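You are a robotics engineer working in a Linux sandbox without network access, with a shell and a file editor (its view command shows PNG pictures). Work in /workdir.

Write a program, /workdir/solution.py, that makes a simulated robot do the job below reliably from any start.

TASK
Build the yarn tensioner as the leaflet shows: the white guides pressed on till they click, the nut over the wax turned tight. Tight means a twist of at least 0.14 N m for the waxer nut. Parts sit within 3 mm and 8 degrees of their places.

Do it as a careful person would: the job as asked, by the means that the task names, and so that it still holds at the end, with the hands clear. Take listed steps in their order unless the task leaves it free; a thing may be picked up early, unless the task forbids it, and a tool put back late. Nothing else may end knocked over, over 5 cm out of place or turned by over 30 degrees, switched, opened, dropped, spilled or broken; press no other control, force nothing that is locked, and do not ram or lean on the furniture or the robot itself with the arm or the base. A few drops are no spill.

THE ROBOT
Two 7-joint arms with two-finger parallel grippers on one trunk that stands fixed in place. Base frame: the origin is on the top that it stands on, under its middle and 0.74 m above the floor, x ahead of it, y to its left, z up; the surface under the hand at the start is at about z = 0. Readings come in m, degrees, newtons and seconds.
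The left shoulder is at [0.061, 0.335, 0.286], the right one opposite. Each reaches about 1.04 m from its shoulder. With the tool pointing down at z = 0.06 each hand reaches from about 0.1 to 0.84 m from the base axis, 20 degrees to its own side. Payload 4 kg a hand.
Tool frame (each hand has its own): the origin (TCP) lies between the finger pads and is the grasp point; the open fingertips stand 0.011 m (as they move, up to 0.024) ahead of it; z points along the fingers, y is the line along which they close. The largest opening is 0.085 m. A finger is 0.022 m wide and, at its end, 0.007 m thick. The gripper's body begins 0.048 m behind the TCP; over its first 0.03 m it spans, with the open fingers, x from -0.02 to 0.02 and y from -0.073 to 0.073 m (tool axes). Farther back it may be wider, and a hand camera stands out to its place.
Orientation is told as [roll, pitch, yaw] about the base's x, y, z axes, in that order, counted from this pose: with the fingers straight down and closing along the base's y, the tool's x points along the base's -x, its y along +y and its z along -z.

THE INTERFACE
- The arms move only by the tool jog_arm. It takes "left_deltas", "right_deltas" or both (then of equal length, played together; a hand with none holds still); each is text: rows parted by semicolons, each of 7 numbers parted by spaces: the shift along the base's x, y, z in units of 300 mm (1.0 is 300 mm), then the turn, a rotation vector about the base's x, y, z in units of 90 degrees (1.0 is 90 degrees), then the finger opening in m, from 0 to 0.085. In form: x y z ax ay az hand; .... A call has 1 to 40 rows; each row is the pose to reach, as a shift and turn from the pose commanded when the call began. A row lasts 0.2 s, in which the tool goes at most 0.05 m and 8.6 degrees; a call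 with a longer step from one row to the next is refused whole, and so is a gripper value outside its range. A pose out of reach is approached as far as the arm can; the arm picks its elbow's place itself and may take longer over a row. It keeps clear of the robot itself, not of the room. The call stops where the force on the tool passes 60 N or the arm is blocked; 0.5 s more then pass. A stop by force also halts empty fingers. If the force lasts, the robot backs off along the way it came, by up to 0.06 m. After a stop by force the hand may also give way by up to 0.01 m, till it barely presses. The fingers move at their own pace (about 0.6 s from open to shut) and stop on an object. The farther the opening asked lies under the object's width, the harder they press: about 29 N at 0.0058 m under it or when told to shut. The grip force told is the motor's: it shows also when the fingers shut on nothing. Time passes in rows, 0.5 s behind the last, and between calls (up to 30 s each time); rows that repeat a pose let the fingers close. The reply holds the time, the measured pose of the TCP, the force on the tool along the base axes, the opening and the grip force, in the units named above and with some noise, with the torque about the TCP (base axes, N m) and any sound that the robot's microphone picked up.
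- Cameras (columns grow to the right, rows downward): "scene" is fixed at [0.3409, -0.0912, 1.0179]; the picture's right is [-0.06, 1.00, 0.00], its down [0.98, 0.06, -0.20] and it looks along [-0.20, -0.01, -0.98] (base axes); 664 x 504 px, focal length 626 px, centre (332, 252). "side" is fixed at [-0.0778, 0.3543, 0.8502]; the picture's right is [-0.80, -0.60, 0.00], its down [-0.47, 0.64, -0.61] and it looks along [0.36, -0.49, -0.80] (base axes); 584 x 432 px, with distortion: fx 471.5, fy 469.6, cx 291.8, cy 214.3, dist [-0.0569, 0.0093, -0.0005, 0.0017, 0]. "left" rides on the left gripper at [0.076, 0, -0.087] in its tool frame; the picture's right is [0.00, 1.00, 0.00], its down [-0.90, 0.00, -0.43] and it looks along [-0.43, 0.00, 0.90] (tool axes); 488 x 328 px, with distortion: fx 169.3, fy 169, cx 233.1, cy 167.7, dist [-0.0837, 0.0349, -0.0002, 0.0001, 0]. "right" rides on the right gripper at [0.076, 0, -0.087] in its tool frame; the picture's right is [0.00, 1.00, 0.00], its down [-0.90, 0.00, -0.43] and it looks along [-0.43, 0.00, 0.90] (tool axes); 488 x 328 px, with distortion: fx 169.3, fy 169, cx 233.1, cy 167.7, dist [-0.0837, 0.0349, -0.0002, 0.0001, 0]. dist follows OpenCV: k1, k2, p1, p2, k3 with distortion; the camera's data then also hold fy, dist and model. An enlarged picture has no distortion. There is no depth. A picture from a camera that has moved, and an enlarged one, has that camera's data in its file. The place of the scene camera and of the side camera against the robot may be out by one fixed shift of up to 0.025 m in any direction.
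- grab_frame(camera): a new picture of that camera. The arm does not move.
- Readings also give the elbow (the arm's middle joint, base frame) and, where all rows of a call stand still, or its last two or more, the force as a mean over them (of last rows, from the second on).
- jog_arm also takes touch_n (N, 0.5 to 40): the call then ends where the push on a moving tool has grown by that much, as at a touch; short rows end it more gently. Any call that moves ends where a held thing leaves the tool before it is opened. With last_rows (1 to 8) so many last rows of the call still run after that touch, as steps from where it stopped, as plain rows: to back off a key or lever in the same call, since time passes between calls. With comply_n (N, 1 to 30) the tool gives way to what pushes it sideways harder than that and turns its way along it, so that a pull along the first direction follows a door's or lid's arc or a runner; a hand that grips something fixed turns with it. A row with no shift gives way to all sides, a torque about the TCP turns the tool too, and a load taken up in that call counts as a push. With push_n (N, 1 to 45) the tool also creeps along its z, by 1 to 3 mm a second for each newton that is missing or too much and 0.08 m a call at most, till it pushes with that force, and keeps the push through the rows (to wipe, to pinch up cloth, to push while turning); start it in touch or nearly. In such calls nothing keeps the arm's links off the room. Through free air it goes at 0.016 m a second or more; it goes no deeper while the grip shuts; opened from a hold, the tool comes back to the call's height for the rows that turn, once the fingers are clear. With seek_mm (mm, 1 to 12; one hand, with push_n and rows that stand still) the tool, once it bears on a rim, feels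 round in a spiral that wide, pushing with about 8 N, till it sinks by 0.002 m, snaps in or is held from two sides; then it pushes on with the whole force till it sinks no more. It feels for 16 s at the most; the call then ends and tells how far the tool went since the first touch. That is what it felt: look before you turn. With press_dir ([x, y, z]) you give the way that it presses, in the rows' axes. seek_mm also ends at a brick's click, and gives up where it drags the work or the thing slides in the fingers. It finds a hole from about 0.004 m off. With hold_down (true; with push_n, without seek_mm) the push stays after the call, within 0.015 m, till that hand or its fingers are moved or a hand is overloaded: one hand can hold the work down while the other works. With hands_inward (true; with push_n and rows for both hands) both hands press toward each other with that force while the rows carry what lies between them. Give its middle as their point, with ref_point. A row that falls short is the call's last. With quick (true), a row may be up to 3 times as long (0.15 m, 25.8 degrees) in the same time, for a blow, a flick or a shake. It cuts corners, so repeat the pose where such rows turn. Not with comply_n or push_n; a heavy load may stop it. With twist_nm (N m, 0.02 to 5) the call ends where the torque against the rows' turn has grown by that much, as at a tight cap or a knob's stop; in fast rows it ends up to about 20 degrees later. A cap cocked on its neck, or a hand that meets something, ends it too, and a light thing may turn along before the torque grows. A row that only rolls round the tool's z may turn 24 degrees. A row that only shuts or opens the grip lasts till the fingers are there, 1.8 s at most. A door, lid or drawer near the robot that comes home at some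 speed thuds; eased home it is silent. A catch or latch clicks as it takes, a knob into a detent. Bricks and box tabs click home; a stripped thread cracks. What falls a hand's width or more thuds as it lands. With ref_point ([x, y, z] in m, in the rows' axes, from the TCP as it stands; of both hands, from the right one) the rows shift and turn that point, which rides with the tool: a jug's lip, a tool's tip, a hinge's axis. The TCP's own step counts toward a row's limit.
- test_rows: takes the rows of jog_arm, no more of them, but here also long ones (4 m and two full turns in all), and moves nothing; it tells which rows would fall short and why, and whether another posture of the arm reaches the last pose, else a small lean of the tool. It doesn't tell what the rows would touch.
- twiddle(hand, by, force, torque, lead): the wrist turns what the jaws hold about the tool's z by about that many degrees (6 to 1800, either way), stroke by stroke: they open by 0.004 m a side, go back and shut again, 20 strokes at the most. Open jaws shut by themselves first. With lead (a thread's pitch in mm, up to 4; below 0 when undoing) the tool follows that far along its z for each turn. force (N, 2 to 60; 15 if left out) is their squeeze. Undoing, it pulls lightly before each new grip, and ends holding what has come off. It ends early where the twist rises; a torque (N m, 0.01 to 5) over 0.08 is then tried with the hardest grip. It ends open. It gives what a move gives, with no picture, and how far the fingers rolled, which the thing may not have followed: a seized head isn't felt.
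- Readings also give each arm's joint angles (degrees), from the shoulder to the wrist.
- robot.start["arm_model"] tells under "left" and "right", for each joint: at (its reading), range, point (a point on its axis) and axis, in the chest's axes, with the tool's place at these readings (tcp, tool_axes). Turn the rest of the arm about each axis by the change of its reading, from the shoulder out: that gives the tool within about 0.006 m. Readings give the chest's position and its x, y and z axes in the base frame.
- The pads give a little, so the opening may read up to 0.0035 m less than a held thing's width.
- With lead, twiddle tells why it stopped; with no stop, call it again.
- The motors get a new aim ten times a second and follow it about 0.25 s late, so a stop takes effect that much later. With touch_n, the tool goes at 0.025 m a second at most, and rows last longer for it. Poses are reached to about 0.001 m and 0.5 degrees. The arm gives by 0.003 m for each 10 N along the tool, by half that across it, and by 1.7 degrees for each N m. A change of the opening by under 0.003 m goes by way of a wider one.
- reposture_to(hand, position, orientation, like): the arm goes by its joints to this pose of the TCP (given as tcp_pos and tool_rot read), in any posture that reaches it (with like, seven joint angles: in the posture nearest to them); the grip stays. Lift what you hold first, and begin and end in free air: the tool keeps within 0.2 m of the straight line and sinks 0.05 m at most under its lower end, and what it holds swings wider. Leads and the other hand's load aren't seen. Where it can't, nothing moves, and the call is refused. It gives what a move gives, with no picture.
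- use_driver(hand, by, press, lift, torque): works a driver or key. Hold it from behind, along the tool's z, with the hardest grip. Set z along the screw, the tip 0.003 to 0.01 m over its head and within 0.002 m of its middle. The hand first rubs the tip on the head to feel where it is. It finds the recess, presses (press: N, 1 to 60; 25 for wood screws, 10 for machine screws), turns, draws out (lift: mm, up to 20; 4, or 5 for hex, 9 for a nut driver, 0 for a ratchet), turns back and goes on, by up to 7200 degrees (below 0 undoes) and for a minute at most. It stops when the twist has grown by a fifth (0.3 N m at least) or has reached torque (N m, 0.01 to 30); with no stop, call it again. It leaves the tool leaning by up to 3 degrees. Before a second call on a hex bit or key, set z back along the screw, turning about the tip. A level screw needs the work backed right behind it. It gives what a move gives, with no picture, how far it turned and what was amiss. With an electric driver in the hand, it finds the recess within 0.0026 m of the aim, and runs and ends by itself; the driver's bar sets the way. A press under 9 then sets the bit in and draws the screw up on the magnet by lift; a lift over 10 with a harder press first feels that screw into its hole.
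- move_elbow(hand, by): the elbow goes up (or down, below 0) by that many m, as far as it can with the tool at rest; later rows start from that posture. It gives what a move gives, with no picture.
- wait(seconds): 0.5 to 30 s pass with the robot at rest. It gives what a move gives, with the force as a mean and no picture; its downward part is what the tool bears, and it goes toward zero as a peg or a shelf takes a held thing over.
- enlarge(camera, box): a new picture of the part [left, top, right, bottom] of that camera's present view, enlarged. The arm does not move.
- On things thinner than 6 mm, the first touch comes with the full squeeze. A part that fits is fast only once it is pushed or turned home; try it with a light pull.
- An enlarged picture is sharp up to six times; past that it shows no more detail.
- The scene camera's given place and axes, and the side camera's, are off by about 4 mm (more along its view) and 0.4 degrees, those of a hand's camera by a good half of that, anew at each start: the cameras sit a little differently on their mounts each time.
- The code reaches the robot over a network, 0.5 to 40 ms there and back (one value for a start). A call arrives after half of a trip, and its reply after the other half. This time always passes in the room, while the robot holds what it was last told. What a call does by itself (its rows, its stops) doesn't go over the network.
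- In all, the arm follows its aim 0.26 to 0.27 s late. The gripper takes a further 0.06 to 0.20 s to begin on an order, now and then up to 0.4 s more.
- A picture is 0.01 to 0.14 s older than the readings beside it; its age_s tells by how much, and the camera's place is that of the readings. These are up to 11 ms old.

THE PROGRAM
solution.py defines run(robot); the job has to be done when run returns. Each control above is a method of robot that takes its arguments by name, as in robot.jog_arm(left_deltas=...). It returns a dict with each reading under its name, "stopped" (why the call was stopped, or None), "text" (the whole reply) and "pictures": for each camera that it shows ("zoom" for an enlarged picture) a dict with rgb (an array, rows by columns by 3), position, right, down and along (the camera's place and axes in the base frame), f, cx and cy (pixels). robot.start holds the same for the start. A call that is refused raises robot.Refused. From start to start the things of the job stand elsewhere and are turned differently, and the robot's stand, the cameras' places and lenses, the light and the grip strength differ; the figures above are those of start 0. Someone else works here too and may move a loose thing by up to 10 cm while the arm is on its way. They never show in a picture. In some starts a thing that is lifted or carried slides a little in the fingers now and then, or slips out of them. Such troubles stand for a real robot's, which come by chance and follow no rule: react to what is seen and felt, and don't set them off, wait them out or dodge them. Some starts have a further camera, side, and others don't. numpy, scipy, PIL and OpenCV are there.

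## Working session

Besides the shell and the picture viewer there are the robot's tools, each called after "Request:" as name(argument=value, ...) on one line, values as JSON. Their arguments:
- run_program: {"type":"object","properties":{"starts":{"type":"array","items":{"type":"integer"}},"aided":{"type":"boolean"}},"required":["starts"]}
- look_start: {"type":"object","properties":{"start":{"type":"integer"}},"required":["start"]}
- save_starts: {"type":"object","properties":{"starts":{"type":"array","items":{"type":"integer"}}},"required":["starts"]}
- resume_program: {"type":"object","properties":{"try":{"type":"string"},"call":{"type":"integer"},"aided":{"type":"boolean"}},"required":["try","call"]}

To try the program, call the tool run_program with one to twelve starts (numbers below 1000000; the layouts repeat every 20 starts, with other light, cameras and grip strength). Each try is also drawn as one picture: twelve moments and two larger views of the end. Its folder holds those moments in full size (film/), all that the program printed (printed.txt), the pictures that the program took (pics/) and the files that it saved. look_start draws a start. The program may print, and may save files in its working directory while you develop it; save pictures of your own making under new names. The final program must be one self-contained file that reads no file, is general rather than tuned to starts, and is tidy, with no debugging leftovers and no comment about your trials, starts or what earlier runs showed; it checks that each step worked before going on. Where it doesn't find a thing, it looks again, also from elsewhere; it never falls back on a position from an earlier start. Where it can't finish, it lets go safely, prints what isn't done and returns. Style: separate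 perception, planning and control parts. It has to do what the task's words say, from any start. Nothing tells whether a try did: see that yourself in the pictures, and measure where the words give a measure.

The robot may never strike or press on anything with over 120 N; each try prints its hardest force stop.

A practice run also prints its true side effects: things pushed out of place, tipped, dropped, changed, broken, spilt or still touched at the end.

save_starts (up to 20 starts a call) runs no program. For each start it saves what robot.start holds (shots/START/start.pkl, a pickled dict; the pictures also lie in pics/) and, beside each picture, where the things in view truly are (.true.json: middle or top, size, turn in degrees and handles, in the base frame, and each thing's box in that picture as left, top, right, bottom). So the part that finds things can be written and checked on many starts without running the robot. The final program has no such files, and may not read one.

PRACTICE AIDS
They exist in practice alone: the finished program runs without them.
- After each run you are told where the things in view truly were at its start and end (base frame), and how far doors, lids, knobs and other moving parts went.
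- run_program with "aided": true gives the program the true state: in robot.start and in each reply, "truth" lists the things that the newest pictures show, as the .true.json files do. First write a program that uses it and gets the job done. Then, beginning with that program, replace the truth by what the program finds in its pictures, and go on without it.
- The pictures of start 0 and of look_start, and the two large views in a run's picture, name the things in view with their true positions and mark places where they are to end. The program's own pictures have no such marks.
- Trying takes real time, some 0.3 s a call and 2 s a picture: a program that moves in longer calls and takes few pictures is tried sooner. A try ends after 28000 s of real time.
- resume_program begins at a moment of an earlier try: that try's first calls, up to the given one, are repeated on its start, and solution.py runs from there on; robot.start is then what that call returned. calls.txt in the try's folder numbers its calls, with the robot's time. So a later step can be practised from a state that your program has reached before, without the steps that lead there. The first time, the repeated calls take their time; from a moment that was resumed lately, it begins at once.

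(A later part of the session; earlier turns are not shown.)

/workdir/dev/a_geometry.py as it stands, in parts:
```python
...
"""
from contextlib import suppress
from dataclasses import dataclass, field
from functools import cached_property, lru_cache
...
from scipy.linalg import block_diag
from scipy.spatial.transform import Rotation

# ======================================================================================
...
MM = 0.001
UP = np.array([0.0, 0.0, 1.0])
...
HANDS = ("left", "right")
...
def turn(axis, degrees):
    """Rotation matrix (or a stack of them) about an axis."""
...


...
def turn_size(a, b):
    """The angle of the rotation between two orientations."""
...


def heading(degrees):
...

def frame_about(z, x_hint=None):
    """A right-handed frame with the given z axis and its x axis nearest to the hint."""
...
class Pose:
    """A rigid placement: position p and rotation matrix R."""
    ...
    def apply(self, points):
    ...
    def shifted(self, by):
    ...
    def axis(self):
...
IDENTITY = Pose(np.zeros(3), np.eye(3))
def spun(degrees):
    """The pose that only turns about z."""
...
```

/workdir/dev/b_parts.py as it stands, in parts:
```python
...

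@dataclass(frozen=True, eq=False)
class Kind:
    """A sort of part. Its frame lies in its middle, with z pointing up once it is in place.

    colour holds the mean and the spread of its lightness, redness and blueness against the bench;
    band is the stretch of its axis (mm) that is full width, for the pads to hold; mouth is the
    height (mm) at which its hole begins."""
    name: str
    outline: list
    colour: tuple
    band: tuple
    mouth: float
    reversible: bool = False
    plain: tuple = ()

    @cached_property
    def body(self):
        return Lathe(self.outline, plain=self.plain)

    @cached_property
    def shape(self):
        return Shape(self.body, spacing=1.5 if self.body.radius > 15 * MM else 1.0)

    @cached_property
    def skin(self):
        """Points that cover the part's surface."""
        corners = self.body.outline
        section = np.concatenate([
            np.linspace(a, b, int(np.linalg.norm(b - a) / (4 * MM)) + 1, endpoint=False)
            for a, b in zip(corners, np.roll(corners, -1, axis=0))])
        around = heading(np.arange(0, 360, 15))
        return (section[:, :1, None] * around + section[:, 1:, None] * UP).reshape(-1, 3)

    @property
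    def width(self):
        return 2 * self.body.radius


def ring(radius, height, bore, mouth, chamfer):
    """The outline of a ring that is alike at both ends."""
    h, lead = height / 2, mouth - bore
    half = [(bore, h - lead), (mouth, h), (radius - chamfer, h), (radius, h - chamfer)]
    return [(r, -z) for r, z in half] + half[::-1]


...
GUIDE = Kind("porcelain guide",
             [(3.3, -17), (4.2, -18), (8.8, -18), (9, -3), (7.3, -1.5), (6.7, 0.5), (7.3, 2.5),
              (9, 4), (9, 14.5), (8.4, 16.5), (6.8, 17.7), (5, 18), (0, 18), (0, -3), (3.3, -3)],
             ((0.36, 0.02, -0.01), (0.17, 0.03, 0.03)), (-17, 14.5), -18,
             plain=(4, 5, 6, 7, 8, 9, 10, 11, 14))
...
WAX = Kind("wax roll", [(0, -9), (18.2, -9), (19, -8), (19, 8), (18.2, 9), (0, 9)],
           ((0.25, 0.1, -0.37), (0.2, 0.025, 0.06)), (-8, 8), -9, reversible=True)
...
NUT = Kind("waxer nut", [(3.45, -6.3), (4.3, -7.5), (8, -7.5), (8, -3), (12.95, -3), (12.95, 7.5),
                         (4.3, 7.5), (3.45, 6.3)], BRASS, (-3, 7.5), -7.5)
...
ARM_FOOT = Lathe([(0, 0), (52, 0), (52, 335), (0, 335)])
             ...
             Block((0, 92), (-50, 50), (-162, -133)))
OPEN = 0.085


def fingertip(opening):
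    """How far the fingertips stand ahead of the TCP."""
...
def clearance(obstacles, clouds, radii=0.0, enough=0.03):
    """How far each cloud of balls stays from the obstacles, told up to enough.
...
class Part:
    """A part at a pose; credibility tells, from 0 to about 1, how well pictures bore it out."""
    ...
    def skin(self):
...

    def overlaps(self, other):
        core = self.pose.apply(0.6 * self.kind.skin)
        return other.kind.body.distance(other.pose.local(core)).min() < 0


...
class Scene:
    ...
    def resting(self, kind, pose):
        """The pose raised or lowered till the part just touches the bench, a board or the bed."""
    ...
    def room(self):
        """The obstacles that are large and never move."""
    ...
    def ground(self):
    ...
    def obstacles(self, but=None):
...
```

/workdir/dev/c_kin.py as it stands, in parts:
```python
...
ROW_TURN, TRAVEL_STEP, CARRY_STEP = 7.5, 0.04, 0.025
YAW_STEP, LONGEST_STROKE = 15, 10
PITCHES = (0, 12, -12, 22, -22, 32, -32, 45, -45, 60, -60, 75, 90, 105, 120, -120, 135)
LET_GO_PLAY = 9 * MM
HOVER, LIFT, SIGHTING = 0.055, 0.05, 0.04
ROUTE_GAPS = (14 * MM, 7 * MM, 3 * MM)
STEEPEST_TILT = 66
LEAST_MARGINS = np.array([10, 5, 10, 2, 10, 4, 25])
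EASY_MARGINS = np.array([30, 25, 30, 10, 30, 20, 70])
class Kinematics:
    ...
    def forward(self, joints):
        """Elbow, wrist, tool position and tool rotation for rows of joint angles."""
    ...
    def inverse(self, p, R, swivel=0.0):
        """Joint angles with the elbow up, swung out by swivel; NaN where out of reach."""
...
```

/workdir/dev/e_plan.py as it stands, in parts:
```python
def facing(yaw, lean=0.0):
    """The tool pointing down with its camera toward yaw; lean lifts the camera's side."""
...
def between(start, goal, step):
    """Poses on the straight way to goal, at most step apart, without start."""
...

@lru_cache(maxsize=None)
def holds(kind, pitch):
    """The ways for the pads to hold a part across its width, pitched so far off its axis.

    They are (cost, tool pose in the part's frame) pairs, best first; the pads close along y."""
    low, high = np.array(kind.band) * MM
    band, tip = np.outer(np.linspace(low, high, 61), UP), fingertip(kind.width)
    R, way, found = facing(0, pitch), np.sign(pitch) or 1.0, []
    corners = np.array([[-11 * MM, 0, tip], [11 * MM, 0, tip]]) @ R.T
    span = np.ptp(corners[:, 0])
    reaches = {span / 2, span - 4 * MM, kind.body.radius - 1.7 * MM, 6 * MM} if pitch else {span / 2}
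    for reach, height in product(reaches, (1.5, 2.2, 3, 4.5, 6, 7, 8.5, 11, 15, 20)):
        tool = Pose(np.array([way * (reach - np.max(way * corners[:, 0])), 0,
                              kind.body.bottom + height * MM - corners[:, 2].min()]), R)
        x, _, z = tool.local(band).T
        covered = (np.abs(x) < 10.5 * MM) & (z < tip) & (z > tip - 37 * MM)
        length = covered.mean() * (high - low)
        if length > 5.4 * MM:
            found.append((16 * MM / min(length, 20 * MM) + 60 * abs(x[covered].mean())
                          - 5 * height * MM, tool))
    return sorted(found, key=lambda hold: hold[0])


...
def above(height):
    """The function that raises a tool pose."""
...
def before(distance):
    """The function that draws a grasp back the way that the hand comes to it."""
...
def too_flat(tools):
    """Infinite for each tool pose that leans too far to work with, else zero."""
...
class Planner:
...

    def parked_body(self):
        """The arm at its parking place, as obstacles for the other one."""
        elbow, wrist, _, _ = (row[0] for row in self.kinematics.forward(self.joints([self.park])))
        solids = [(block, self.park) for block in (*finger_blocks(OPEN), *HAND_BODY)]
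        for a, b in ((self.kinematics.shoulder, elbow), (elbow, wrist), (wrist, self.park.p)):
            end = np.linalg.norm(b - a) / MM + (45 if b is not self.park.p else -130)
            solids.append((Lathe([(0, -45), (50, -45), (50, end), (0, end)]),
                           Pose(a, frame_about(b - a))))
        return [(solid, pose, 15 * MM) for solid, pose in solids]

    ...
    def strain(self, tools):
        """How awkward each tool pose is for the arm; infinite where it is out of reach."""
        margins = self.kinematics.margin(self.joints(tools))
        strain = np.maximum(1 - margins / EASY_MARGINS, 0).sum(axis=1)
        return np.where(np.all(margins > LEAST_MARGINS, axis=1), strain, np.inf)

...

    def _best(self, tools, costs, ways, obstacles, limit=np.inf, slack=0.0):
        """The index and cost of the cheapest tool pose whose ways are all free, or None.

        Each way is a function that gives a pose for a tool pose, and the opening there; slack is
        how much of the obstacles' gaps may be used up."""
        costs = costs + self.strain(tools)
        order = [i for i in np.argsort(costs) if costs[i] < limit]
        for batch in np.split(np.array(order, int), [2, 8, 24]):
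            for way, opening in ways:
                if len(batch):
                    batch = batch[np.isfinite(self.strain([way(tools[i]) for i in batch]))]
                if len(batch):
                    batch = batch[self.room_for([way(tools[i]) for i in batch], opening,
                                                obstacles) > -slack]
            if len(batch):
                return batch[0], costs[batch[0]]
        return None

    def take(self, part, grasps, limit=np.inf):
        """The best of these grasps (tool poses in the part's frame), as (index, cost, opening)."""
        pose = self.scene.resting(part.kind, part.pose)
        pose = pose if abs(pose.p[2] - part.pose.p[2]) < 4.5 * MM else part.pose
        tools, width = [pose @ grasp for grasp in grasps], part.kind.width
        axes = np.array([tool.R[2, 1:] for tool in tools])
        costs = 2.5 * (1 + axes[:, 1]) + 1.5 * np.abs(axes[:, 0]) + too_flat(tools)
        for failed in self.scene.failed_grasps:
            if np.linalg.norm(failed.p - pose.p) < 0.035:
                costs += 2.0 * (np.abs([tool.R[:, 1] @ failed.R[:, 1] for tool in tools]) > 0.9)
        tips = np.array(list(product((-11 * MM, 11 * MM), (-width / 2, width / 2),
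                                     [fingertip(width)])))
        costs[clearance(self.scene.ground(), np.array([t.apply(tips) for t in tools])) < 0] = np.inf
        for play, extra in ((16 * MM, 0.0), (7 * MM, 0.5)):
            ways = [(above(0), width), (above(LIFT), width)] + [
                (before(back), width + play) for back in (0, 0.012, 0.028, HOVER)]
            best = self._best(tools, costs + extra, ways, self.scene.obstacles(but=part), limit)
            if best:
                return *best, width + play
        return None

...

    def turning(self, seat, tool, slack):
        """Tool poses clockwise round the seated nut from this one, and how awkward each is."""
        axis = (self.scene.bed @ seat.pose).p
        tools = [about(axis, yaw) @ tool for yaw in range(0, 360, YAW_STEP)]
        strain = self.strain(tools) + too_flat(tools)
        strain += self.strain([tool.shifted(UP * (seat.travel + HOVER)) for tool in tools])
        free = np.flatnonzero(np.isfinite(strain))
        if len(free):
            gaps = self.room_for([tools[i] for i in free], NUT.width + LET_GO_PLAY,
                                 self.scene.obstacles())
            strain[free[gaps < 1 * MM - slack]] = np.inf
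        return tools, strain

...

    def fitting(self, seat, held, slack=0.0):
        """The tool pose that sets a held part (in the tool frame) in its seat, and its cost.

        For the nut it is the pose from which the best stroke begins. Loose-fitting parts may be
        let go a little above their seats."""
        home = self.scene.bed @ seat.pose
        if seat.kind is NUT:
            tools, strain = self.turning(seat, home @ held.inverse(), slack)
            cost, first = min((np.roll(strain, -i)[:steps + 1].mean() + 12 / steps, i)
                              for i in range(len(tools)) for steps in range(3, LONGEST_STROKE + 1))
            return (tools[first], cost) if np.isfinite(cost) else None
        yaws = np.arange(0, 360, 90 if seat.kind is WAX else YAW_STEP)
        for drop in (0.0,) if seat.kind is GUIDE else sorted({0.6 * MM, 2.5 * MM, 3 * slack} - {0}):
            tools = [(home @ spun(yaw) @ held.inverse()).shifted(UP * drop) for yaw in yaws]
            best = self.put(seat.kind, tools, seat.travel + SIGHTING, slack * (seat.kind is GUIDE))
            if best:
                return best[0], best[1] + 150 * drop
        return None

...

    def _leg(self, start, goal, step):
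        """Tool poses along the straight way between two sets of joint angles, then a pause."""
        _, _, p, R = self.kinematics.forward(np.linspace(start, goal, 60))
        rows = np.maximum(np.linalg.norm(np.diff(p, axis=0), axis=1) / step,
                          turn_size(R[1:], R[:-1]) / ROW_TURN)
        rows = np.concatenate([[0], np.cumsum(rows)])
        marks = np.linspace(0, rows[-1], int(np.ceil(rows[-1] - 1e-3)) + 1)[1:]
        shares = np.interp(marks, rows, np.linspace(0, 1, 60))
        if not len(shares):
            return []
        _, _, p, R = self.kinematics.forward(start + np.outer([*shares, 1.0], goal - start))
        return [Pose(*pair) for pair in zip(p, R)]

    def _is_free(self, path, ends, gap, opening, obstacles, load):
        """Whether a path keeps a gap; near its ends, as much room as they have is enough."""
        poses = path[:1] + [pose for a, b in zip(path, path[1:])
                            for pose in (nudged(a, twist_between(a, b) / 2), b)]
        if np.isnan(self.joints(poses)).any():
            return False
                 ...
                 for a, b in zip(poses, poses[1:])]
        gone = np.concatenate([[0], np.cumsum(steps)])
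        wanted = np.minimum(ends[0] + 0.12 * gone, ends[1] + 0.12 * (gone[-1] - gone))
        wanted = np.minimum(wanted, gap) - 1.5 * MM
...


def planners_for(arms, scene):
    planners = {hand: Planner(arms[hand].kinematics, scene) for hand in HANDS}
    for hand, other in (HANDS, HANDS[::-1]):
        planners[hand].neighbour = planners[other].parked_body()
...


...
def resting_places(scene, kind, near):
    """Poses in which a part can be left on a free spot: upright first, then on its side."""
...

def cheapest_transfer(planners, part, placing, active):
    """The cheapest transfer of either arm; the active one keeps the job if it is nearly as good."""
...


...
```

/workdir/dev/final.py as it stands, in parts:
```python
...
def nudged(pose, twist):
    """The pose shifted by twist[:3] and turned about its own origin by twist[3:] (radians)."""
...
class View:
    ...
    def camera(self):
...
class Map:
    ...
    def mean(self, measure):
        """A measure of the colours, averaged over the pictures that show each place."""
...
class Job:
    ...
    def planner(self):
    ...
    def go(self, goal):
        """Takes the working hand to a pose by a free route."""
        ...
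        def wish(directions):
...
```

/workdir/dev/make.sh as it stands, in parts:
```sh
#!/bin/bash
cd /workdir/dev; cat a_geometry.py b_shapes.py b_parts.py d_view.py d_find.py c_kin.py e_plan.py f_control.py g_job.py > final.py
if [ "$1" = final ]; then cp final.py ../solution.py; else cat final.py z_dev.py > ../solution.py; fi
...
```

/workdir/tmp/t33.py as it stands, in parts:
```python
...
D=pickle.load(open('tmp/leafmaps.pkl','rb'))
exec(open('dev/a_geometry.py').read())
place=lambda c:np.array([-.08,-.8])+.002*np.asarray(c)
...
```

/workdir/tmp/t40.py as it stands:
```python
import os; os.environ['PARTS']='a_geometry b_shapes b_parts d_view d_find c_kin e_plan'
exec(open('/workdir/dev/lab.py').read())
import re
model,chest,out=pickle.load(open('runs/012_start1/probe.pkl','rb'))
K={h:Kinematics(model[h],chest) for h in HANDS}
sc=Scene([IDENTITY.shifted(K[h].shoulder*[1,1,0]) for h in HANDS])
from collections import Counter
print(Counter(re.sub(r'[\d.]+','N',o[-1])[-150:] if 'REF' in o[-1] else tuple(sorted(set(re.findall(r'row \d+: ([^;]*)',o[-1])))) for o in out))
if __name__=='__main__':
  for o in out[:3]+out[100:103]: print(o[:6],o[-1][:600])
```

```bash
cd /workdir; cat >> tmp/t41.py <<'E'
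print('---------')
import collections
for name in('mast','own','other'):
    T=collections.defaultdict(list)
    for r in rows:
        if r[1]==name and not r[10] and 'body' in r[9] and r[0]=='left': T[(r[4],r[5])].append(f"b{r[2]:.0f}z{r[3]*100:.0f}:{190-4*r[6]+r[7]*1e3:.0f}({r[8][1]+r[7]*1e3:.0f})")
    print(name)
    for k in sorted(T): print(' ',k,' '.join(T[k]))
E
python tmp/t41.py | sed -n '/-----/,$p'; grep -n "body" runs/011_start31/log.txt | head
```

```text
---------
mast
  (0, -15) b0z3:97(-68) b0z10:78(-79) b45z10:84(-77) b-45z3:105(-64) b-45z10:83(-78)
  (0, 0) b0z3:69(-28) b0z10:52(-33) b-45z3:70(-33) b-45z10:58(-40)
  (45, -15) b0z10:78(-79) b45z10:77(-76) b-45z3:100(-68) b-45z10:78(-79)
  (45, 0) b0z3:90(-31) b0z10:64(-31) b-45z3:90(-31) b-45z10:63(-37)
  (45, 15) b0z3:91(-23) b0z10:61(-24) b-45z3:91(-28) b-45z10:50(-28)
  (45, 30) b0z3:89(-20) b-45z3:89(-20)
  (90, -15) b0z3:134(-31) b0z10:96(-69) b45z10:98(-67) b-45z10:98(-67)
  (90, 0) b0z3:111(-30) b0z10:83(-27) b-45z3:110(-26) b-45z10:87(-21)
  (90, 15) b0z3:109(-25) b0z10:71(-26) b-45z3:108(-18) b-45z10:79(-18)
  (90, 30) b0z3:102(-20) b0z10:63(-27) b-45z3:102(-12) b-45z10:65(-24)
  (135, -15) b0z3:144(-21) b0z10:96(-69) b45z10:191(18) b-45z3:108(-62) b-45z10:77(-76)
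  (135, 0) b0z3:90(-31) b0z10:63(-33)
  (135, 15) b-45z3:90(-14) b-45z10:49(-31)
  (135, 30) b0z3:89(-16) b-45z3:88(-7)
  (180, -15) b45z10:127(-38)
  (180, 15) b0z3:161(10) b0z10:190(34) b-45z3:172(19)
  (180, 30) b0z3:65(-28) b0z10:106(3) b-45z3:77(-16) b-45z10:125(21)
  (225, -15) b0z3:113(-52) b0z10:96(-69) b45z10:70(-79)
  (225, 0) b0z3:89(-32) b0z10:64(-32)
  (225, 15) b0z3:91(-23) b0z10:60(-25)
  (225, 30) b0z3:89(-16)
  (270, -15) b0z3:134(-31) b0z10:96(-69) b45z10:98(-67) b-45z3:135(-42) b-45z10:98(-67)
  (270, 0) b0z3:111(-30) b0z10:83(-27) b-45z3:110(-26) b-45z10:87(-21)
  (270, 15) b0z3:109(-25) b0z10:71(-26) b-45z3:108(-18) b-45z10:80(-17)
  (270, 30) b0z3:102(-20) b0z10:63(-27) b-45z3:102(-12) b-45z10:65(-28)
  (315, -15) b0z3:98(-67) b0z10:62(-79) b45z10:78(-79) b-45z3:98(-70) b-45z10:65(-80)
  (315, 0) b0z3:90(-31) b0z10:62(-33) b-45z3:89(-20) b-45z10:62(-38)
  (315, 15) b0z3:91(-23) b0z10:59(-26) b-45z3:90(-14) b-45z10:49(-24)
  (315, 30) b0z3:89(-16) b-45z3:88(-7)
own
  (45, 30) b0z3:96(0) b0z10:96(0) b-45z3:94(-2) b-45z10:93(-3) b-90z3:89(-6) b-90z10:89(-6)
  (90, 30) b0z3:109(7) b0z10:109(7) b-45z3:105(3) b-45z10:105(3) b-90z3:101(-1) b-90z10:101(-1)
  (135, 30) b0z10:93(-2) b-45z10:87(-8) b-90z10:84(-11)
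  (225, 30) b0z3:96(0) b0z10:96(0) b-45z10:94(-2)
  (270, 30) b0z3:109(7) b0z10:109(7) b-45z3:105(3) b-45z10:105(3)
  (315, 30) b0z3:92(-3) b0z10:92(-3) b-45z3:87(-8) b-45z10:87(-8) b-90z10:84(-11)
other
  (0, 0) b0z10:112(5) b45z10:112(5) b80z3:106(-11)
  (0, 15) b0z3:89(10) b0z10:89(10) b45z3:86(7) b45z10:86(7) b80z3:83(-2) b80z10:84(-1)
  (0, 30) b45z3:61(-16) b45z10:60(-17) b80z3:58(-19) b80z10:59(-18)
  (45, 15) b0z3:94(-10) b0z10:94(-10) b45z3:90(-14) b45z10:90(-14) b80z10:86(-17)
  (45, 30) b45z3:88(-8) b45z10:88(-8) b80z3:85(-11) b80z10:85(-11)
  (90, 0) b0z3:134(4) b0z10:134(4) b45z3:184(36)
  (90, 15) b0z3:121(3) b0z10:121(3) b45z10:118(0)
  (90, 30) b45z3:106(4) b45z10:106(4) b80z3:103(1) b80z10:103(1)
  (135, 0) b80z3:130(-22)
  (135, 15) b80z3:92(-21)
  (135, 30) b80z3:91(-5) b80z10:91(-5)
  (180, -15) b45z3:178(-21) b45z10:176(-23)
  (180, 0) b45z3:153(-17) b45z10:153(-17) b80z3:149(-21) b80z10:151(-19)
  (180, 15) b45z3:123(-22) b80z3:119(-26)
  (180, 30) b45z3:90(-26) b80z3:86(-30)
  (225, 0) b0z3:137(-16) b45z3:134(-19) b80z3:131(-21)
  (225, 15) b0z3:97(-17) b45z3:94(-21) b80z3:92(-21)
  (225, 30) b45z3:88(-8) b45z10:88(-8) b80z3:85(-11) b80z10:85(-11)
  (270, 0) b0z3:133(3) b0z10:133(3) b45z3:130(-0) b45z10:130(-0) b80z3:127(-7) b80z10:128(-5)
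  (270, 15) b0z3:121(3) b0z10:121(3) b45z3:118(0) b45z10:118(0) b80z3:115(-3) b80z10:115(-3)
  (270, 30) b45z3:106(4) b45z10:106(4) b80z3:103(1) b80z10:102(0)
  (315, 0) b45z3:106(-11) b80z3:100(-18)
  (315, 15) b0z3:96(-8) b0z10:97(-7) b45z3:95(-9) b45z10:96(-8) b80z3:92(-12) b80z10:92(-12)
  (315, 30) b45z3:93(-3) b45z10:94(-2) b80z3:91(-5)
55: 199.8 #107       . jog_arm {} [ 156.8 -337.1   87.8] F [0.4, 0.1, 0.0] M [-0.03, -0.02, 0.0] R [0.0, -11.8, -165.0]  w 0.0346 0.0   arm can: row 1 (row 1: the arm would meet the robot's body; short by 0.013 m and 0.0 degrees)
61: 201.7 #109       . jog_arm {} [ 156.7 -337.1   87.8] F [0.3, 0.2, 0.0] M [0.01, 0.02, -0.01] R [0.0, -11.8, -165.0]  w 0.0436 0.1   arm can: row 1 (row 1: the arm would meet the robot's body; short by 0.014 m and 0.0 degrees)
84: 253.3 #127       . jog_arm {} [ 154.3 -339.    70.3] F [-0.6, -0.5, 0.8] M [0.05, 0.03, -0.01] R [0.0, -12.0, 165.1]  w 0.0339 0.1   arm can: row 2 (row 2: the arm would meet the robot's body; short by 0.006 m and 0.0 degrees)
88: 254.3 #128       . jog_arm {'touch_n': 4} [ 154.5 -339.1   70.8] F [-0.5, 0.3, 0.8] M [-0.01, 0.01, 0.01] R [0.0, -12.0, 165.1]  w 0.0339 0.1   arm can: row 1 (row 1: the arm would meet the robot's body; short by 0.004 m and 0.0 degrees)
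94: 256.9 #131       . jog_arm {} [ 153.9 -339.3   86.3] F [0.0, 0.4, -0.3] M [0.04, -0.01, -0.01] R [-0.1, -12.1, 165.1]  w 0.0192 0.0   arm can: row 2 (row 2: the arm would meet the robot's body; short by 0.013 m and 0.0 degrees)
116: 295.5 #147       . jog_arm {} [ 155.1 -338.9   71.6] F [1.2, -1.0, 0.6] M [-0.02, 0.01, 0.02] R [-0.1, -12.1, 165.1]  w 0.034 0.2   arm can: row 2 (row 2: the arm would meet the robot's body; short by 0.009 m and 0.0 degrees)
122: 297.6 #149       . jog_arm {} [ 154.8 -338.9   75.9] F [-1.1, -0.4, -0.9] M [0.0, 0.0, -0.01] R [-0.1, -12.1, 165.1]  w 0.0434 0.1   arm can: row 1 (row 1: the arm would meet the robot's body; short by 0.011 m and 0.0 degrees)
163: 456.1 #208       . jog_arm {} [ 155.7 -335.6   89.3] F [-0.2, -0.4, 0.7] M [0.01, 0.0, 0.0] R [0.0, -12.1, -165.6]  w 0.0345 0.1   arm can: row 1 (row 1: the arm would meet the robot's body; short by 0.012 m and 0.0 degrees)
169: 457.8 #210       . jog_arm {} [ 155.7 -335.6   89.3] F [0.7, -0.3, 0.0] M [-0.02, 0.05, 0.0] R [0.0, -12.1, -165.6]  w 0.0432 0.1   arm can: row 1 (row 1: the arm would meet the robot's body; short by 0.013 m and 0.0 degrees)
```

```bash
cd /workdir; for d in runs/011_*; do echo "== $d: $(tail -1 $d/printed.txt)"; grep Trouble $d/printed.txt | uniq -c | head -12; done
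```

```text
== runs/011_start20: built 11 real 4900 cpu 311
== runs/011_start22: built 11 real 4823 cpu 382
      1 Trouble with the porcelain guide on the pin by the outer post: the left arm did not get where it was sent.
      1 Trouble with the porcelain guide on the pin by the waxer: it cannot be set down as it is held.
      1 Trouble with the steel disc on the middle post: the steel disc has left the right fingers.
      1 Trouble with the red weight on the outer post: the red weight has left the right fingers.
      3 Trouble with the blue weight on the middle post: it cannot go to its seat as it is held.
      1 Trouble with the waxer nut on the waxer's stud: the waxer nut has left the right fingers.
== runs/011_start26: built 6 real 5178 cpu 2972
      1 Trouble with the steel disc on the middle post: the left fingers did not get the steel disc.
      1 Trouble with the red weight on the outer post: the red weight has left the left fingers.
     11 Trouble with the red weight on the outer post: no hand can take it where it lies.
== runs/011_start27: built 11 real 3109 cpu 166
== runs/011_start29: built 11 real 11352 cpu 481
      1 Trouble with the porcelain guide on the pin by the outer post: the right arm did not get where it was sent.
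      1 Trouble with the waxer nut on the waxer's stud: it does not get tight.
== runs/011_start30: built 5 real 1295 cpu 134
      1 Trouble with the steel disc on the outer post: it is no longer where it was seen.
      1 Trouble with the steel disc on the outer post: the left arm has no free route.
     12 Trouble with the brass cup on the middle post: the right arm did not get where it was sent.
== runs/011_start31: built 11 real 5417 cpu 313
      1 Trouble with the porcelain guide on the pin by the waxer: the left arm did not get where it was sent.
      1 Trouble with the porcelain guide on the pin by the waxer: the left fingers did not get the porcelain guide.
      2 Trouble with the porcelain guide on the pin by the waxer: the left arm did not get where it was sent.
== runs/011_start33: built 0 real 131 cpu 18
== runs/011_start35: built 1 real 836 cpu 149
     12 Trouble with the porcelain guide on the pin by the waxer: the left arm has no free route.
== runs/011_start36: built 1 real 1817 cpu 284
      1 Trouble with the porcelain guide on the pin by the outer post: it does not snap on.
      2 Trouble with the porcelain guide on the pin by the waxer: the left arm has no free route.
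      5 Trouble with the porcelain guide on the pin by the waxer: the right arm has no free route.
      3 Trouble with the porcelain guide on the pin by the waxer: the left arm has no free route.
      2 Trouble with the porcelain guide on the pin by the waxer: the right arm has no free route.
== runs/011_start37: built 11 real 5348 cpu 278
      1 Trouble with the porcelain guide on the pin by the outer post: it sits askew in the fingers.
      1 Trouble with the brass cup on the outer post: the brass cup has left the right fingers.
      1 Trouble with the brass cup on the middle post: the brass cup has left the right fingers.
      1 Trouble with the wax roll on the square post: the left arm did not get where it was sent.
== runs/011_start38: built 11 real 5037 cpu 414
      1 Trouble with the porcelain guide on the pin by the waxer: the left arm has no free route.
```

```bash
cd /workdir; grep -n -A14 "has left\|left the tool" runs/011_start26/log.txt | cut -c1-220 | head -90
```

```text
193: 523.4 #287       . jog_arm {} [ 326.2 -193.9  117.1] F [-1.2, -0.7, -0.3] M [0.06, -0.18, 0.04] R [-0.1, 0.0, 93.8]  w 0.0133 0.0 stopped in row 9 (left hand): the held thing left the tool; the commanded pose is now
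194: 526.1 #287    ! thread the red weight has left the left fingers
195- 526.1 #287   > recover 
196- 528.6 #289   > search  [ 326.2 -193.9  117.1]
197- 538.1 #296    = find_parts  
198- 538.1 #296      loose 
199-              wax cover<[ 356.9 -467.2   13.3] z[-0. -0.  1.] x-0.0>c0.72 
200-              wax roll<[ 334.4 -373.5   16.9] z[ 0. -0.  1.] x-0.0>c0.70 
201-              waxer nut<[429.5 -91.8   5.3] z[ 0. -0.  1.] x0.0>c0.65 
202-              blue weight<[381.4 314.9  11.3] z[-0.  0.  1.] x0.0>c0.66 
203-              red weight<[ 333.8 -195.5    9.9] z[ 0.65 -0.75  0.11] x131.1>c0.46 
204-   doubt []
205- 538.1 #296   > look_closely  [ 333.8 -195.5    9.9]
206- 560.6 #305   = look_closely red weight<[ 333.3 -194.6   10.5] z[-0.62  0.78 -0.  ] x128.3>c0.55 (6s)
207- 560.6 #305   = plan_fitting None (5s)
208- 560.6 #305   > relay  red weight<[ 333.3 -194.6   10.5] z[-0.62  0.78 -0.  ] x128.3>c0.55 the red weight on the outer post
```

```bash
cd /workdir; grep -h "relay\b" runs/011_*/log.txt | cut -c1-200 | sort | uniq | head -20; for s in 22 37; do grep -A40 "has left\|left the tool" runs/011_start$s/log.txt | grep "= look_closely" | cut -c1-200 | head; done; cat tmp/t37.py | head -40
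```

```text
 144.1 #75     = plan_relay T(right p75 g<[19.9 -0.   9.8] z[-0.97  0.   -0.26] x180.0> o34 goal<[ 300.  -215.2   37.8] z[-0.   -0.26 -0.97] x90.0> c5.1) (9s)
 144.1 #75    > relay  porcelain guide<[ 293.6 -369.3   10.2] z[ 0.04 -1.    0.  ] x92.1>c0.66 the porcelain guide on the pin by the outer post
 203.6 #108    = plan_relay T(right p60 g<[18.9  0.  12. ] z[-0.87 -0.   -0.5 ] x-180.0> o34 goal<[275.   12.   27.7] z[-0.   -0.5  -0.87] x90.0> c4.5) (21s)
 203.6 #108   > relay  porcelain guide<[ 263.7 -242.7   11.3] z[-0.01  1.    0.  ] x-89.5>c0.60 the porcelain guide on the pin by the waxer
 233.6 #123    = plan_relay T(left p75 g<[23.4  6.3  1. ] z[-0.93 -0.25 -0.26] x-165.0> o34 goal<[400.    1.   33.1] z[-0.   -0.26 -0.97] x90.0> c7.3) (16s)
 233.6 #123   > relay  porcelain guide<[296.1 149.1   8.8] z[ 0.08  1.   -0.  ] x85.3>c0.57 the porcelain guide on the pin by the outer post
 234.5 #123    = plan_relay T(left p60 g<[18.9  0.  12. ] z[-0.87 -0.   -0.5 ] x-180.0> o34 goal<[ 275.  -231.1   38.6] z[-0.   -0.87 -0.5 ] x-90.0> c4.5) (10s)
 234.5 #123   > relay  porcelain guide<[194.9  -9.    7.9] z[-0.47 -0.88  0.01] x61.9>c0.65 the porcelain guide on the pin by the outer post
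 290.8 #135    = plan_relay T(right p60 g<[18.9  0.1 12. ] z[-0.87 -0.   -0.5 ] x-179.7> o34 goal<[406.1   0.   29.6] z[ 0.87 -0.   -0.5 ] x-0.0> c4.9) (9s)
 290.8 #135   > relay  porcelain guide<[276.1  -1.8  10.1] z[0.   1.   0.03] x-99.5>c0.61 the porcelain guide on the pin by the waxer
 302.4 #148    = plan_relay T(right p60 g<[18.9 -0.  12. ] z[-0.87  0.   -0.5 ] x180.0> o34 goal<[225.  131.1  29.6] z[ 0.    0.87 -0.5 ] x90.0> c4.9) (12s)
 302.4 #148   > relay  porcelain guide<[402.2  59.1   7.3] z[-0.02  1.    0.  ] x-88.6>c0.63 the porcelain guide on the pin by the waxer
 384.5 #207    = plan_relay T(right p75 g<[23.4  6.3  7.3] z[-0.93 -0.25 -0.26] x-165.0> o34 goal<[294.8   5.2  33.1] z[ 0.18 -0.18 -0.97] x135.0> c7.6) (34s)
 384.5 #207   > relay  porcelain guide<[ 264.2 -451.1    7.6] z[-0.11  0.99  0.  ] x-83.5>c0.47 the porcelain guide on the pin by the waxer
 440.2 #218    ! relay it cannot be set down as it is held
 453.0 #220    = plan_relay T(right p75 g<[19.9 -0.   9.8] z[-0.97  0.   -0.26] x180.0> o34 goal<[400.    9.8  28.8] z[-0.   -0.26 -0.97] x90.0> c4.6) (7s)
 453.0 #220   > relay  porcelain guide<[ 466.  -332.2    8.8] z[0.97 0.26 0.  ] x-164.8>c0.68 the porcelain guide on the pin by the outer post
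 560.6 #305    ! relay no hand can take it where it lies
 560.6 #305    = plan_relay None (247s)
 560.6 #305   > relay  red weight<[ 333.3 -194.6   10.5] z[-0.62  0.78 -0.  ] x128.3>c0.55 the red weight on the outer post
 649.6 #319   = look_closely steel disc<[252.8 371.1   5. ] z[-0.02 -0.07  1.  ] x-0.1>c0.64 (3s)
 706.0 #349   = look_closely brass cup<[304.  191.3  16.2] z[ 0. -0.  1.] x0.0>c0.74 (3s)
 844.6 #429   = look_closely red weight<[396.7 -14.6  10. ] z[-0.  0.  1.] x0.0>c0.72 
 904.4 #460   = look_closely blue weight<[443.9 218.9  12.2] z[ 0.93 -0.38  0.  ] x157.9>c0.68 (8s)
1388.9 #666   = look_closely waxer nut<[ 384.4 -345.    19.1] z[0. 0. 1.] x-0.0>c0.76 
 612.3 #287   = look_closely brass cup<[290.5  32.8   2.7] z[ 0. -0.  1.] x0.0>c0.69 
 662.8 #315   = look_closely brass cup<[145.8 430.2   3.8] z[-0.  0.  1.] x0.0>c0.76 (3s)
 721.3 #340   = look_closely brass cup<[248.2 109.6   2.9] z[ 0. -0.  1.] x0.0>c0.68 (3s)
 776.8 #370   = look_closely red weight<[352.3 353.3  16.5] z[0. 0. 1.] x-0.0>c0.52 
 932.9 #451   = look_closely wax roll<[183.   26.4   6.7] z[-0. -0.  1.] x27.2>c0.73 
 976.8 #478   = look_closely wax cover<[ 380.2 -305.3   12.2] z[-0. -0.  1.] x-0.0>c0.64 
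import sys; sys.path.insert(0,'dev'); from replay import *
def why(G,P,tool,opening,obs,load=None):
    nb=P.neighbour; P.neighbour=[]; g=[(P.room_for([tool],opening,[o],load)[0],i) for i,o in enumerate(obs+nb)]; P.neighbour=nb
    d,i=min(g); o=(obs+nb)[i]; return f'{d*1e3:.1f} {type(o[0]).__name__}#{i}/{len(obs)} {(o[1].p*1e3).round()}'
def explain(G,P,start,goal,opening,load):
    Pose,facing,UP=G['Pose'],G['facing'],G['UP']
    obstacles=P.scene.obstacles(); ends=P.room_for([start,goal],opening,obstacles,load)
    print('  start',start.p,start.axis,P.joints([start]).round(),'goal',goal.p,goal.axis,P.joints([goal]).round(),ends*1e3)
    outward=np.sign(P.kinematics.shoulder[1])
    detours=[Pose(np.array([0.33, outward * y, 0.3]), facing(0)) for y in (0.3, 0.1)]
    for detour,height in G['product']([[]]+[[d] for d in detours[1:]],(0,0.1,.2,.34)):
        raised=[pose.shifted(UP*max(height-pose.p[2],0)) for pose in (start,goal)]
        stops=P.joints([start,raised[0],*detour,raised[1],goal])
        if np.isnan(stops).any(): print('   nan',height); continue
        path=[start]+[p for a,b in zip(stops,stops[1:]) for p in P._leg(a,b,.025)]
        r=P.room_for(path,opening,obstacles,load); i=np.argmin(r)
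        print('   ',len(detour),height,len(path),i,why(G,P,path[i],opening,obstacles,load),np.isnan(P.joints(path)).any(), (r[:12]*1e3).round(),(r[-12:]*1e3).round())
def hook(G):
    route=G['Planner'].route; go=G['Job'].go
    def g(self,goal):
        if self.planner.route(self.arm.aim,goal,self.arm.width,self.arm.load) is None:
            print('no route at call',len(G['_LOG']),self.arm.hand); explain(G,self.planner,self.arm.aim,goal,self.arm.width,self.arm.load); raise Done('x')
        go(self,goal)
    G['Job'].go=g
if __name__=='__main__':
    replay('runs/'+sys.argv[1],own=True,hook=hook)
```

```bash
cd /workdir; cp -r dev tmp/dev_bak3; cat > tmp/e1.py <<'E'
import sys; sys.path.insert(0,'/workdir/dev'); from ed import F
F('a_geometry.py').sub('''from contextlib import suppress
''','''from collections import deque
from contextlib import suppress
''').sub('''from scipy.spatial.transform import Rotation
''','''from scipy.sparse.csgraph import dijkstra
from scipy.spatial.transform import Rotation
''')
F('b_parts.py').sub('''    def overlaps(self, other):''','''    @property
    def endwise(self):
        """For a part given in the tool frame: whether the pads bear on its ends."""
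        return abs(self.pose.axis[1]) > 0.7

    @property
    def span(self):
        """For a part given in the tool frame: how wide it is between the pads."""
        return 2 * self.kind.body.top if self.endwise else self.kind.width

    def overlaps(self, other):''').sub('''OPEN = 0.085
''','''PALM = np.outer([-0.09, -0.13], UP)
OPEN = 0.085
''')
F('c_kin.py').sub('''STEEPEST_TILT = 66
''','''LINK_RADIUS, KEEP_OUT, HINDRANCE_SIZE = 45 * MM, 18 * MM, 30 * MM
STEEPEST_TILT = 66
SLACK = 2 * MM
''')
f=F('e_plan.py')
f.sub('''    reaches = {span / 2, span - 4 * MM, kind.body.radius - 1.7 * MM, 6 * MM} if pitch else {span / 2}
    for reach, height in product(reaches, (1.5, 2.2, 3, 4.5, 6, 7, 8.5, 11, 15, 20)):
''','''    reaches = [span / 2] + [span - 4 * MM, kind.body.radius - 1.7 * MM, 6 * MM] * bool(pitch)
    for reach, height in product(reaches, (1.5, 2.2, 3, 4.5, 6, 7, 8.5, 11, 15, 20)):
''')
f.sub('''@lru_cache(maxsize=None)
def hand_skin''','''def end_holds(kind, side):
    """The ways for the pads to pinch a part from end to end, told as by holds()."""
    R, tip = frame_about([1, 0, 0], [0, side, 0]), fingertip(2 * kind.body.top)
    depths = kind.body.radius - 2.5 * MM, kind.body.radius / 2, 1 * MM
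    found = [(1 + 0.3 * i + 100 * abs(aside), Pose(R @ [aside, 0, depth - tip], R))
             for i, depth in enumerate(depths) for aside in np.array([0, 4, -4, 8, -8]) * MM]
    return sorted(found, key=lambda hold: hold[0])


@dataclass
class Grip:
    """A family of grasps on a part: each of the holds at each of the spins about its axis."""
    cost: float
    holds: list
    spins: list


def grips_on(part, endwise=False):
    """The families of grasps on a part, cheapest first; those from end to end only if asked."""
    kind, grips, flips = part.kind, [], [IDENTITY]
    if kind.reversible and part.pose.axis[2] < 0.5:
        flips.append(Pose(np.zeros(3), turn([1, 0, 0], 180)))
    for flip in flips:
        pose = part.pose @ flip
        level = np.cross(UP, pose.axis) if abs(pose.axis[2]) < 0.995 else pose.R[:, 1]
        first = np.degrees(np.arctan2(-level @ pose.R[:, 0], level @ pose.R[:, 1]))
        spins = [flip @ spun(first + spin) for spin in np.arange(0, 360, YAW_STEP)]
        grips += [Grip(abs(pitch) / 20 + 0.3 * (pitch < 0), holds(kind, pitch), spins)
                  for pitch in PITCHES if holds(kind, pitch)]
        if endwise and abs(pose.axis[2]) < 0.85:
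            grips += [Grip(8.0, end_holds(kind, side), spins) for side in (1, -1)]
    return sorted(grips, key=lambda grip: grip.cost)


@lru_cache(maxsize=None)
def hand_skin''')
f.between('''@dataclass
class Transfer:''','''    def parked_body''','''@dataclass
class Transfer:
    """One hand's way to take a part and put it elsewhere.

    grasp is the tool's pose in the part's frame. load is the part in the tool frame, where one
    that is alike at both ends may be counted the other way round. goal is where the tool lets go.
    """
    hand: str
    part: Part
    grasp: Pose
    opening: float
    load: Part
    goal: Pose
    cost: float


class Planner:
    """Finds poses and routes for one arm that keep clear of the scene and of the parked arm.

    hindrances are tool poses that the arm was sent to in vain."""

    def __init__(self, hand, kinematics, hindrances, scene):
        self.hand, self.kinematics, self.hindrances = hand, kinematics, hindrances
        self.scene, self.neighbour, self.side = scene, [], np.sign(kinematics.shoulder[1])
        poses = [Pose(kinematics.shoulder * [1, 1, 0] + 0.2 * heading(way) + 0.44 * UP, facing(way))
                 for way in self.side * np.arange(75, -16, -15)]
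        self.park = poses[np.argmax(self.room_for(poses, OPEN, scene.room()))]

''')
f.between('''        strain = np.maximum(1 - margins''','''    def _best''','''        crossing = np.maximum([-self.side * tool.p[1] - 0.05 for tool in tools], 0)
        strain = np.maximum(1 - margins / EASY_MARGINS, 0).sum(axis=1) + 4 * crossing
        return np.where(np.all(margins > LEAST_MARGINS, axis=1), strain, np.inf)

    def room_for(self, tools, opening, obstacles, load=None):
        """The clearance of the arm, its hand and its load at each tool pose."""
        elbow, wrist, p, R = self.kinematics.forward(self.joints(tools))
        obstacles, (fingers, body) = obstacles + self.neighbour, hand_skin(round(opening, 3))
        feet = [(ARM_FOOT, at, KEEP_OUT) for at in self.scene.feet]
        upper = self.kinematics.shoulder * 0.6 + elbow * 0.4
        links = np.concatenate([np.linspace(a, b, 10, axis=1) for a, b in (
            (upper, elbow), (elbow, wrist), (wrist, p - 0.17 * R[:, :, 2]))], axis=1)
        least = clearance(obstacles, links, LINK_RADIUS)
        clouds = [(fingers, 0.0, obstacles), (body, 3 * MM, obstacles + feet),
                  (PALM, LINK_RADIUS, feet)] + ([(load.skin[::2], 0.0, obstacles)] if load else [])
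        for cloud, radius, solids in clouds:
            least = clearance(solids, p[:, None] + cloud @ np.swapaxes(R, 1, 2), radius, least)
        for pose in self.hindrances:
            apart = np.linalg.norm(p - pose.p, axis=1) + 1.5 * MM * turn_size(R, pose.R)
            least = np.minimum(least, apart - HINDRANCE_SIZE)
        return least

''')
f.between('''    def take(''','''    def turning''','''    def take(self, part, grasps, limit, slack):
        """The best of these grasps (tool poses in the part's frame), as (index, cost, opening)."""
        pose = self.scene.resting(part.kind, part.pose)
        pose = pose if abs(pose.p[2] - part.pose.p[2]) < 4.5 * MM else part.pose
        tools, width = [pose @ grasp for grasp in grasps], Part(part.kind, grasps[0].inverse()).span
        axes = np.array([tool.R[2, 1:] for tool in tools])
        costs = 2.5 * (1 + axes[:, 1]) + 1.5 * np.abs(axes[:, 0]) + too_flat(tools)
        for failed in self.scene.failed_grasps:
            if np.linalg.norm(failed.p - pose.p) < 0.035:
                costs += 2.0 * (np.abs([tool.R[:, 1] @ failed.R[:, 1] for tool in tools]) > 0.9)
        tips = np.array(list(product((-11 * MM, 11 * MM), (-width / 2, width / 2),
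                                     [fingertip(width)])))
        tips = np.array([tool.apply(tips) for tool in tools])
        costs[clearance(self.scene.ground(), tips) < -slack] = np.inf
        for play, extra in ((16 * MM, 0.0), (7 * MM - slack, 0.5)):
            ways = [(above(0), width), (above(LIFT), width)] + [
                (before(back), width + play) for back in (0, 0.012, 0.028, HOVER)]
            best = self._best(tools, costs + extra, ways, self.scene.obstacles(but=part), limit,
                              slack)
            if best:
                return *best, width + play
        return None

    def put(self, load, tools, rise, slack):
        """The best of these tool poses for letting the load go, with its cost, or None.

        The hand comes straight down from rise above, and leaves the same way."""
        ways = [(above(0), load.span)] + [(above(height), load.span + LET_GO_PLAY)
                                          for height in (0, 0.015, 0.04, rise)]
        best = self._best(tools, too_flat(tools), ways, self.scene.obstacles(), slack=slack)
        return best and (tools[best[0]], best[1])

''')
f.between('''    def fitting(''','''    def _leg''','''    def fitting(self, seat, load, slack=0.0):
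        """The tool pose that sets the load in its seat, and its cost; None if there is none.

        For the nut it is the pose from which the best stroke begins. Loose-fitting parts may be
        let go a little above their seats."""
        home, grasp = self.scene.bed @ seat.pose, load.pose.inverse()
        if seat.kind is NUT:
            tools, strain = self.turning(seat, home @ grasp, slack)
            cost, first = min((np.roll(strain, -i)[:steps + 1].mean() + 12 / steps, i)
                              for i in range(len(tools)) for steps in range(3, LONGEST_STROKE + 1))
            return (tools[first], cost) if np.isfinite(cost) else None
        yaws = np.arange(0, 360, 90 if seat.kind is WAX else YAW_STEP)
        for drop in (0.0,) if seat.kind is GUIDE else sorted({0.6 * MM, 2.5 * MM, 3 * slack} - {0}):
            tools = [(home @ spun(yaw) @ grasp).shifted(UP * drop) for yaw in yaws]
            best = self.put(load, tools, seat.travel + SIGHTING, slack * (seat.kind is GUIDE))
            if best:
                return best[0], best[1] + 150 * drop
        return None

    def setting_down(self, load, rest, slack=0.0):
        """The tool pose that sets the load down along the axis of rest, and its cost."""
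        across = UP if load.endwise else np.cross([0, 1, 0], load.pose.axis)
        grasp = Pose(load.pose.p, frame_about(load.pose.axis, across)).inverse()
        return self.put(load, [rest @ spun(spin) @ grasp
                               for spin in np.arange(0, 360, 2 * YAW_STEP)], HOVER, slack)

    def transfer(self, part, grips, placing, limit=np.inf, slack=0.0):
        """The cheapest way to take a part and let it go as placing(planner, load) finds, or None.

        A family of grasps is first tried drawn back from the part, where it needs less room."""
        best = None
        for grip in grips:
            least, clear = grip.holds[0]
            clear = clear.shifted(-clear.axis * 0.02)
            if (grip.cost + least >= limit
                    or not self.take(part, [spin @ clear for spin in grip.spins],
                                     limit - grip.cost - least, slack)
                    or part.kind is not WAX and not placing(self, Part(part.kind, clear.inverse()))):
                continue
            for cost, hold in grip.holds:
                found = self._transfer_by(part, grip.spins, hold, placing, grip.cost + cost, limit,
                                          slack)
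                if found:
                    best, limit = found, found.cost
                    break
        return best

    def _transfer_by(self, part, spins, hold, placing, cost, limit, slack):
        """The transfer by one hold, or None; the wax roll's spin counts at both of its ends."""
        spins, kind = list(spins), part.kind
        for _ in range(6 if kind is WAX else 1):
            taken = self.take(part, [spin @ hold for spin in spins], limit - cost, slack)
            if not taken:
                break
            spin = spins.pop(taken[0])
            load = Part(kind, hold.inverse() @ Pose(np.zeros(3), frame_about(
                UP, spin.R[0] if kind is WAX else [1, 0, 0])))
            placed = placing(self, load)
            if placed and cost + taken[1] + placed[1] < limit and all(
                    self._plain_route(self.park, stop, taken[2], None, ROUTE_GAPS[-1])
                    for stop in (before(HOVER)(part.pose @ spin @ hold), above(HOVER)(placed[0]))):
                return Transfer(self.hand, part, spin @ hold, taken[2], load, placed[0],
                                cost + taken[1] + placed[1])
        return None

    def viewpoint(self, camera, point, distance, start, wish):
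        """The tool pose that best aims the camera (given in the tool frame) at a point.

        wish tells how much it costs to look from each direction. Returns (pose, cost) or None."""
        tools = [Pose(point - R @ (camera.p + distance * camera.axis), R)
                 for yaw, lean in product(range(0, 360, 20), (-30, -15, 0, 15, 30, 50, 70))
                 for R in [facing(yaw, lean)]]
        costs = wish(-np.array([tool.R @ camera.axis for tool in tools]))
        costs += np.nan_to_num(np.abs(self.joints(tools) - self.joints([start])).max(axis=1)) / 300
        ways, best = [(above(-0.012), OPEN), (above(0), OPEN)], None
        for spare, extra in ((ROUTE_GAPS[0], 0.0), (0.0, 1.0)):
            best = self._best(tools, costs + extra, ways, self.scene.obstacles(),
                              best[1] if best else np.inf, -spare) or best
        return best and (tools[best[0]], best[1])

    def route(self, start, goal, opening, load=None):
        """Tool poses, a row apart, on a free way between two poses; None if there is none."""
        for search, gap in product((self._plain_route, self._roundabout_route), ROUTE_GAPS):
            path = search(start, goal, opening, load, gap)
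            if path is not None:
                return path
        return None

    def _plain_route(self, start, goal, opening, load, gap):
        """A way up, across and down again, if need be by the free space before the robot."""
        detours = [[Pose(np.array([0.33, self.side * y, 0.3]), facing(0))] for y in (0.3, 0.1)]
        for detour, height in product([[]] + detours, (0.0, 0.1, 0.14, 0.2, 0.27, 0.34)):
            first, last = (pose.shifted(UP * max(height - pose.p[2], 0)) for pose in (start, goal))
            path = self._through([start, first, *detour, last, goal], opening, load, gap)
            if path is not None:
                return path
        return None

    def _roundabout_route(self, start, goal, opening, load, gap):
        """The shortest way found by free poses that are strewn round both ends and between."""
        random, middle = np.random.default_rng(0), Pose(np.array([0.3, 0, 0.25]), facing(0))
        stops = [nudged(pose, random.normal([0, 0, size / 2, 0, 0, 0],
                                            size * np.array([1, 1.5, 1, 2, 2, 8])))
                 for pose, size in [*product((start, goal), (0.025, 0.05, 0.1)), (middle, 0.15)]
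                 for _ in range(60)]
        stops = [stop for stop, strain in zip(stops, self.strain(stops)) if np.isfinite(strain)]
        gaps = self.room_for(stops, opening, self.scene.obstacles(), load)
        stops = [start, goal] + [stop for stop, room in zip(stops, gaps) if room > gap]
        joints = self.joints(stops) * [3, 3, 2, 2, 1, 1, 0.5]
        lengths = np.nan_to_num(1 + np.linalg.norm(joints[:, None] - joints, axis=2) ** 1.2)
        legs = {}
        for _ in range(150):
            onward, chain = dijkstra(lengths, indices=1, return_predecessors=True)[1], [0]
            while chain[-1] > 1 or chain == [0]:
                chain.append(onward[chain[-1]])
            if chain[-1] < 0:
                break
            for a, b in zip(chain, chain[1:]):
                if (a, b) not in legs:
                    legs[a, b] = self._through([stops[a], stops[b]], opening, load, gap)
                if legs[a, b] is None:
                    lengths[a, b] = lengths[b, a] = 0
                    break
            else:
                return [pose for leg in zip(chain, chain[1:]) for pose in legs[leg]]
        return None

    def _through(self, stops, opening, load, gap):
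        """Tool poses, a row apart, from stop to stop; None if they are not free."""
        joints = self.joints(stops)
        if np.isnan(joints).any():
            return None
        path = [pose for a, b in zip(joints, joints[1:])
                for pose in self._leg(a, b, CARRY_STEP if load else TRAVEL_STEP)]
        return path if self._is_free(stops[:1] + path, opening, load, gap) else None

''')
f.sub('''    def _is_free(self, path, ends, gap, opening, obstacles, load):''','''    def _is_free(self, path, opening, load, gap):''')
f.sub('''        gone = np.concatenate([[0], np.cumsum(steps)])
''','''        gone, obstacles = np.concatenate([[0], np.cumsum(steps)]), self.scene.obstacles()
        ends = self.room_for([path[0], path[-1]], opening, obstacles, load)
''')
f.sub('''    planners = {hand: Planner(arms[hand].kinematics, scene) for hand in HANDS}
''','''    planners = {hand: Planner(hand, arm.kinematics, arm.hindrances, scene)
                for hand, arm in arms.items()}
''')
f.between('''def cheapest_transfer''',None,'''def cheapest_transfer(planners, part, grips, placing, active, slack=0.0):
    """The cheapest transfer of either arm; the active one keeps the job if it is nearly as good."""
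    other = HANDS[1 - HANDS.index(active)]
    own = planners[active].transfer(part, grips[active], placing, slack=slack)
    limit = own.cost - 0.3 if own else np.inf
    return planners[other].transfer(part, grips[other], placing, limit, slack) or own


def plan_fitting(planners, part, seat, active):
    """A transfer that takes the part straight to its seat, or None."""
    return cheapest_transfer(planners, part, dict.fromkeys(HANDS, grips_on(part)),
                             lambda planner, load: planner.fitting(seat, load), active)


def plan_relay(planners, part, seat, active):
    """A transfer that sets the part down where it can be taken to its seat from, or None.

    Failing that, it is one to any free spot, and at last one in which the fingers scrape by."""
    scene = planners[active].scene
    rests = resting_places(scene, part.kind, (part.pose.p + (scene.bed @ seat.pose).p) / 2)
    for slack in (0.0, SLACK):
        grips = {hand: [grip for grip in grips_on(part, endwise=True) if planner.can_take(
            part, grip, slack)] for hand, planner in planners.items()}
        fallback = None
        for rest in rests:
            found = cheapest_transfer(planners, part, grips, lambda planner, load:
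                                      planner.setting_down(load, rest), active, slack)
            if found and plan_fitting(planners, Part(part.kind, rest), seat, active):
                return found
            fallback = fallback or found
        if fallback:
            return fallback
    return None
''')
f.sub('''    def put(self, load''','''    def can_take(self, part, grip, slack):
        return any(self.take(part, [spin @ hold for spin in grip.spins], np.inf, slack)
                   for _, hold in grip.holds)

    def put(self, load''')
E
python tmp/e1.py; grep -n "frame_about" dev/a_geometry.py
```

```text
44:        axis = frame_about(a)[:, 0]
62:def frame_about(z, x_hint=None):
```

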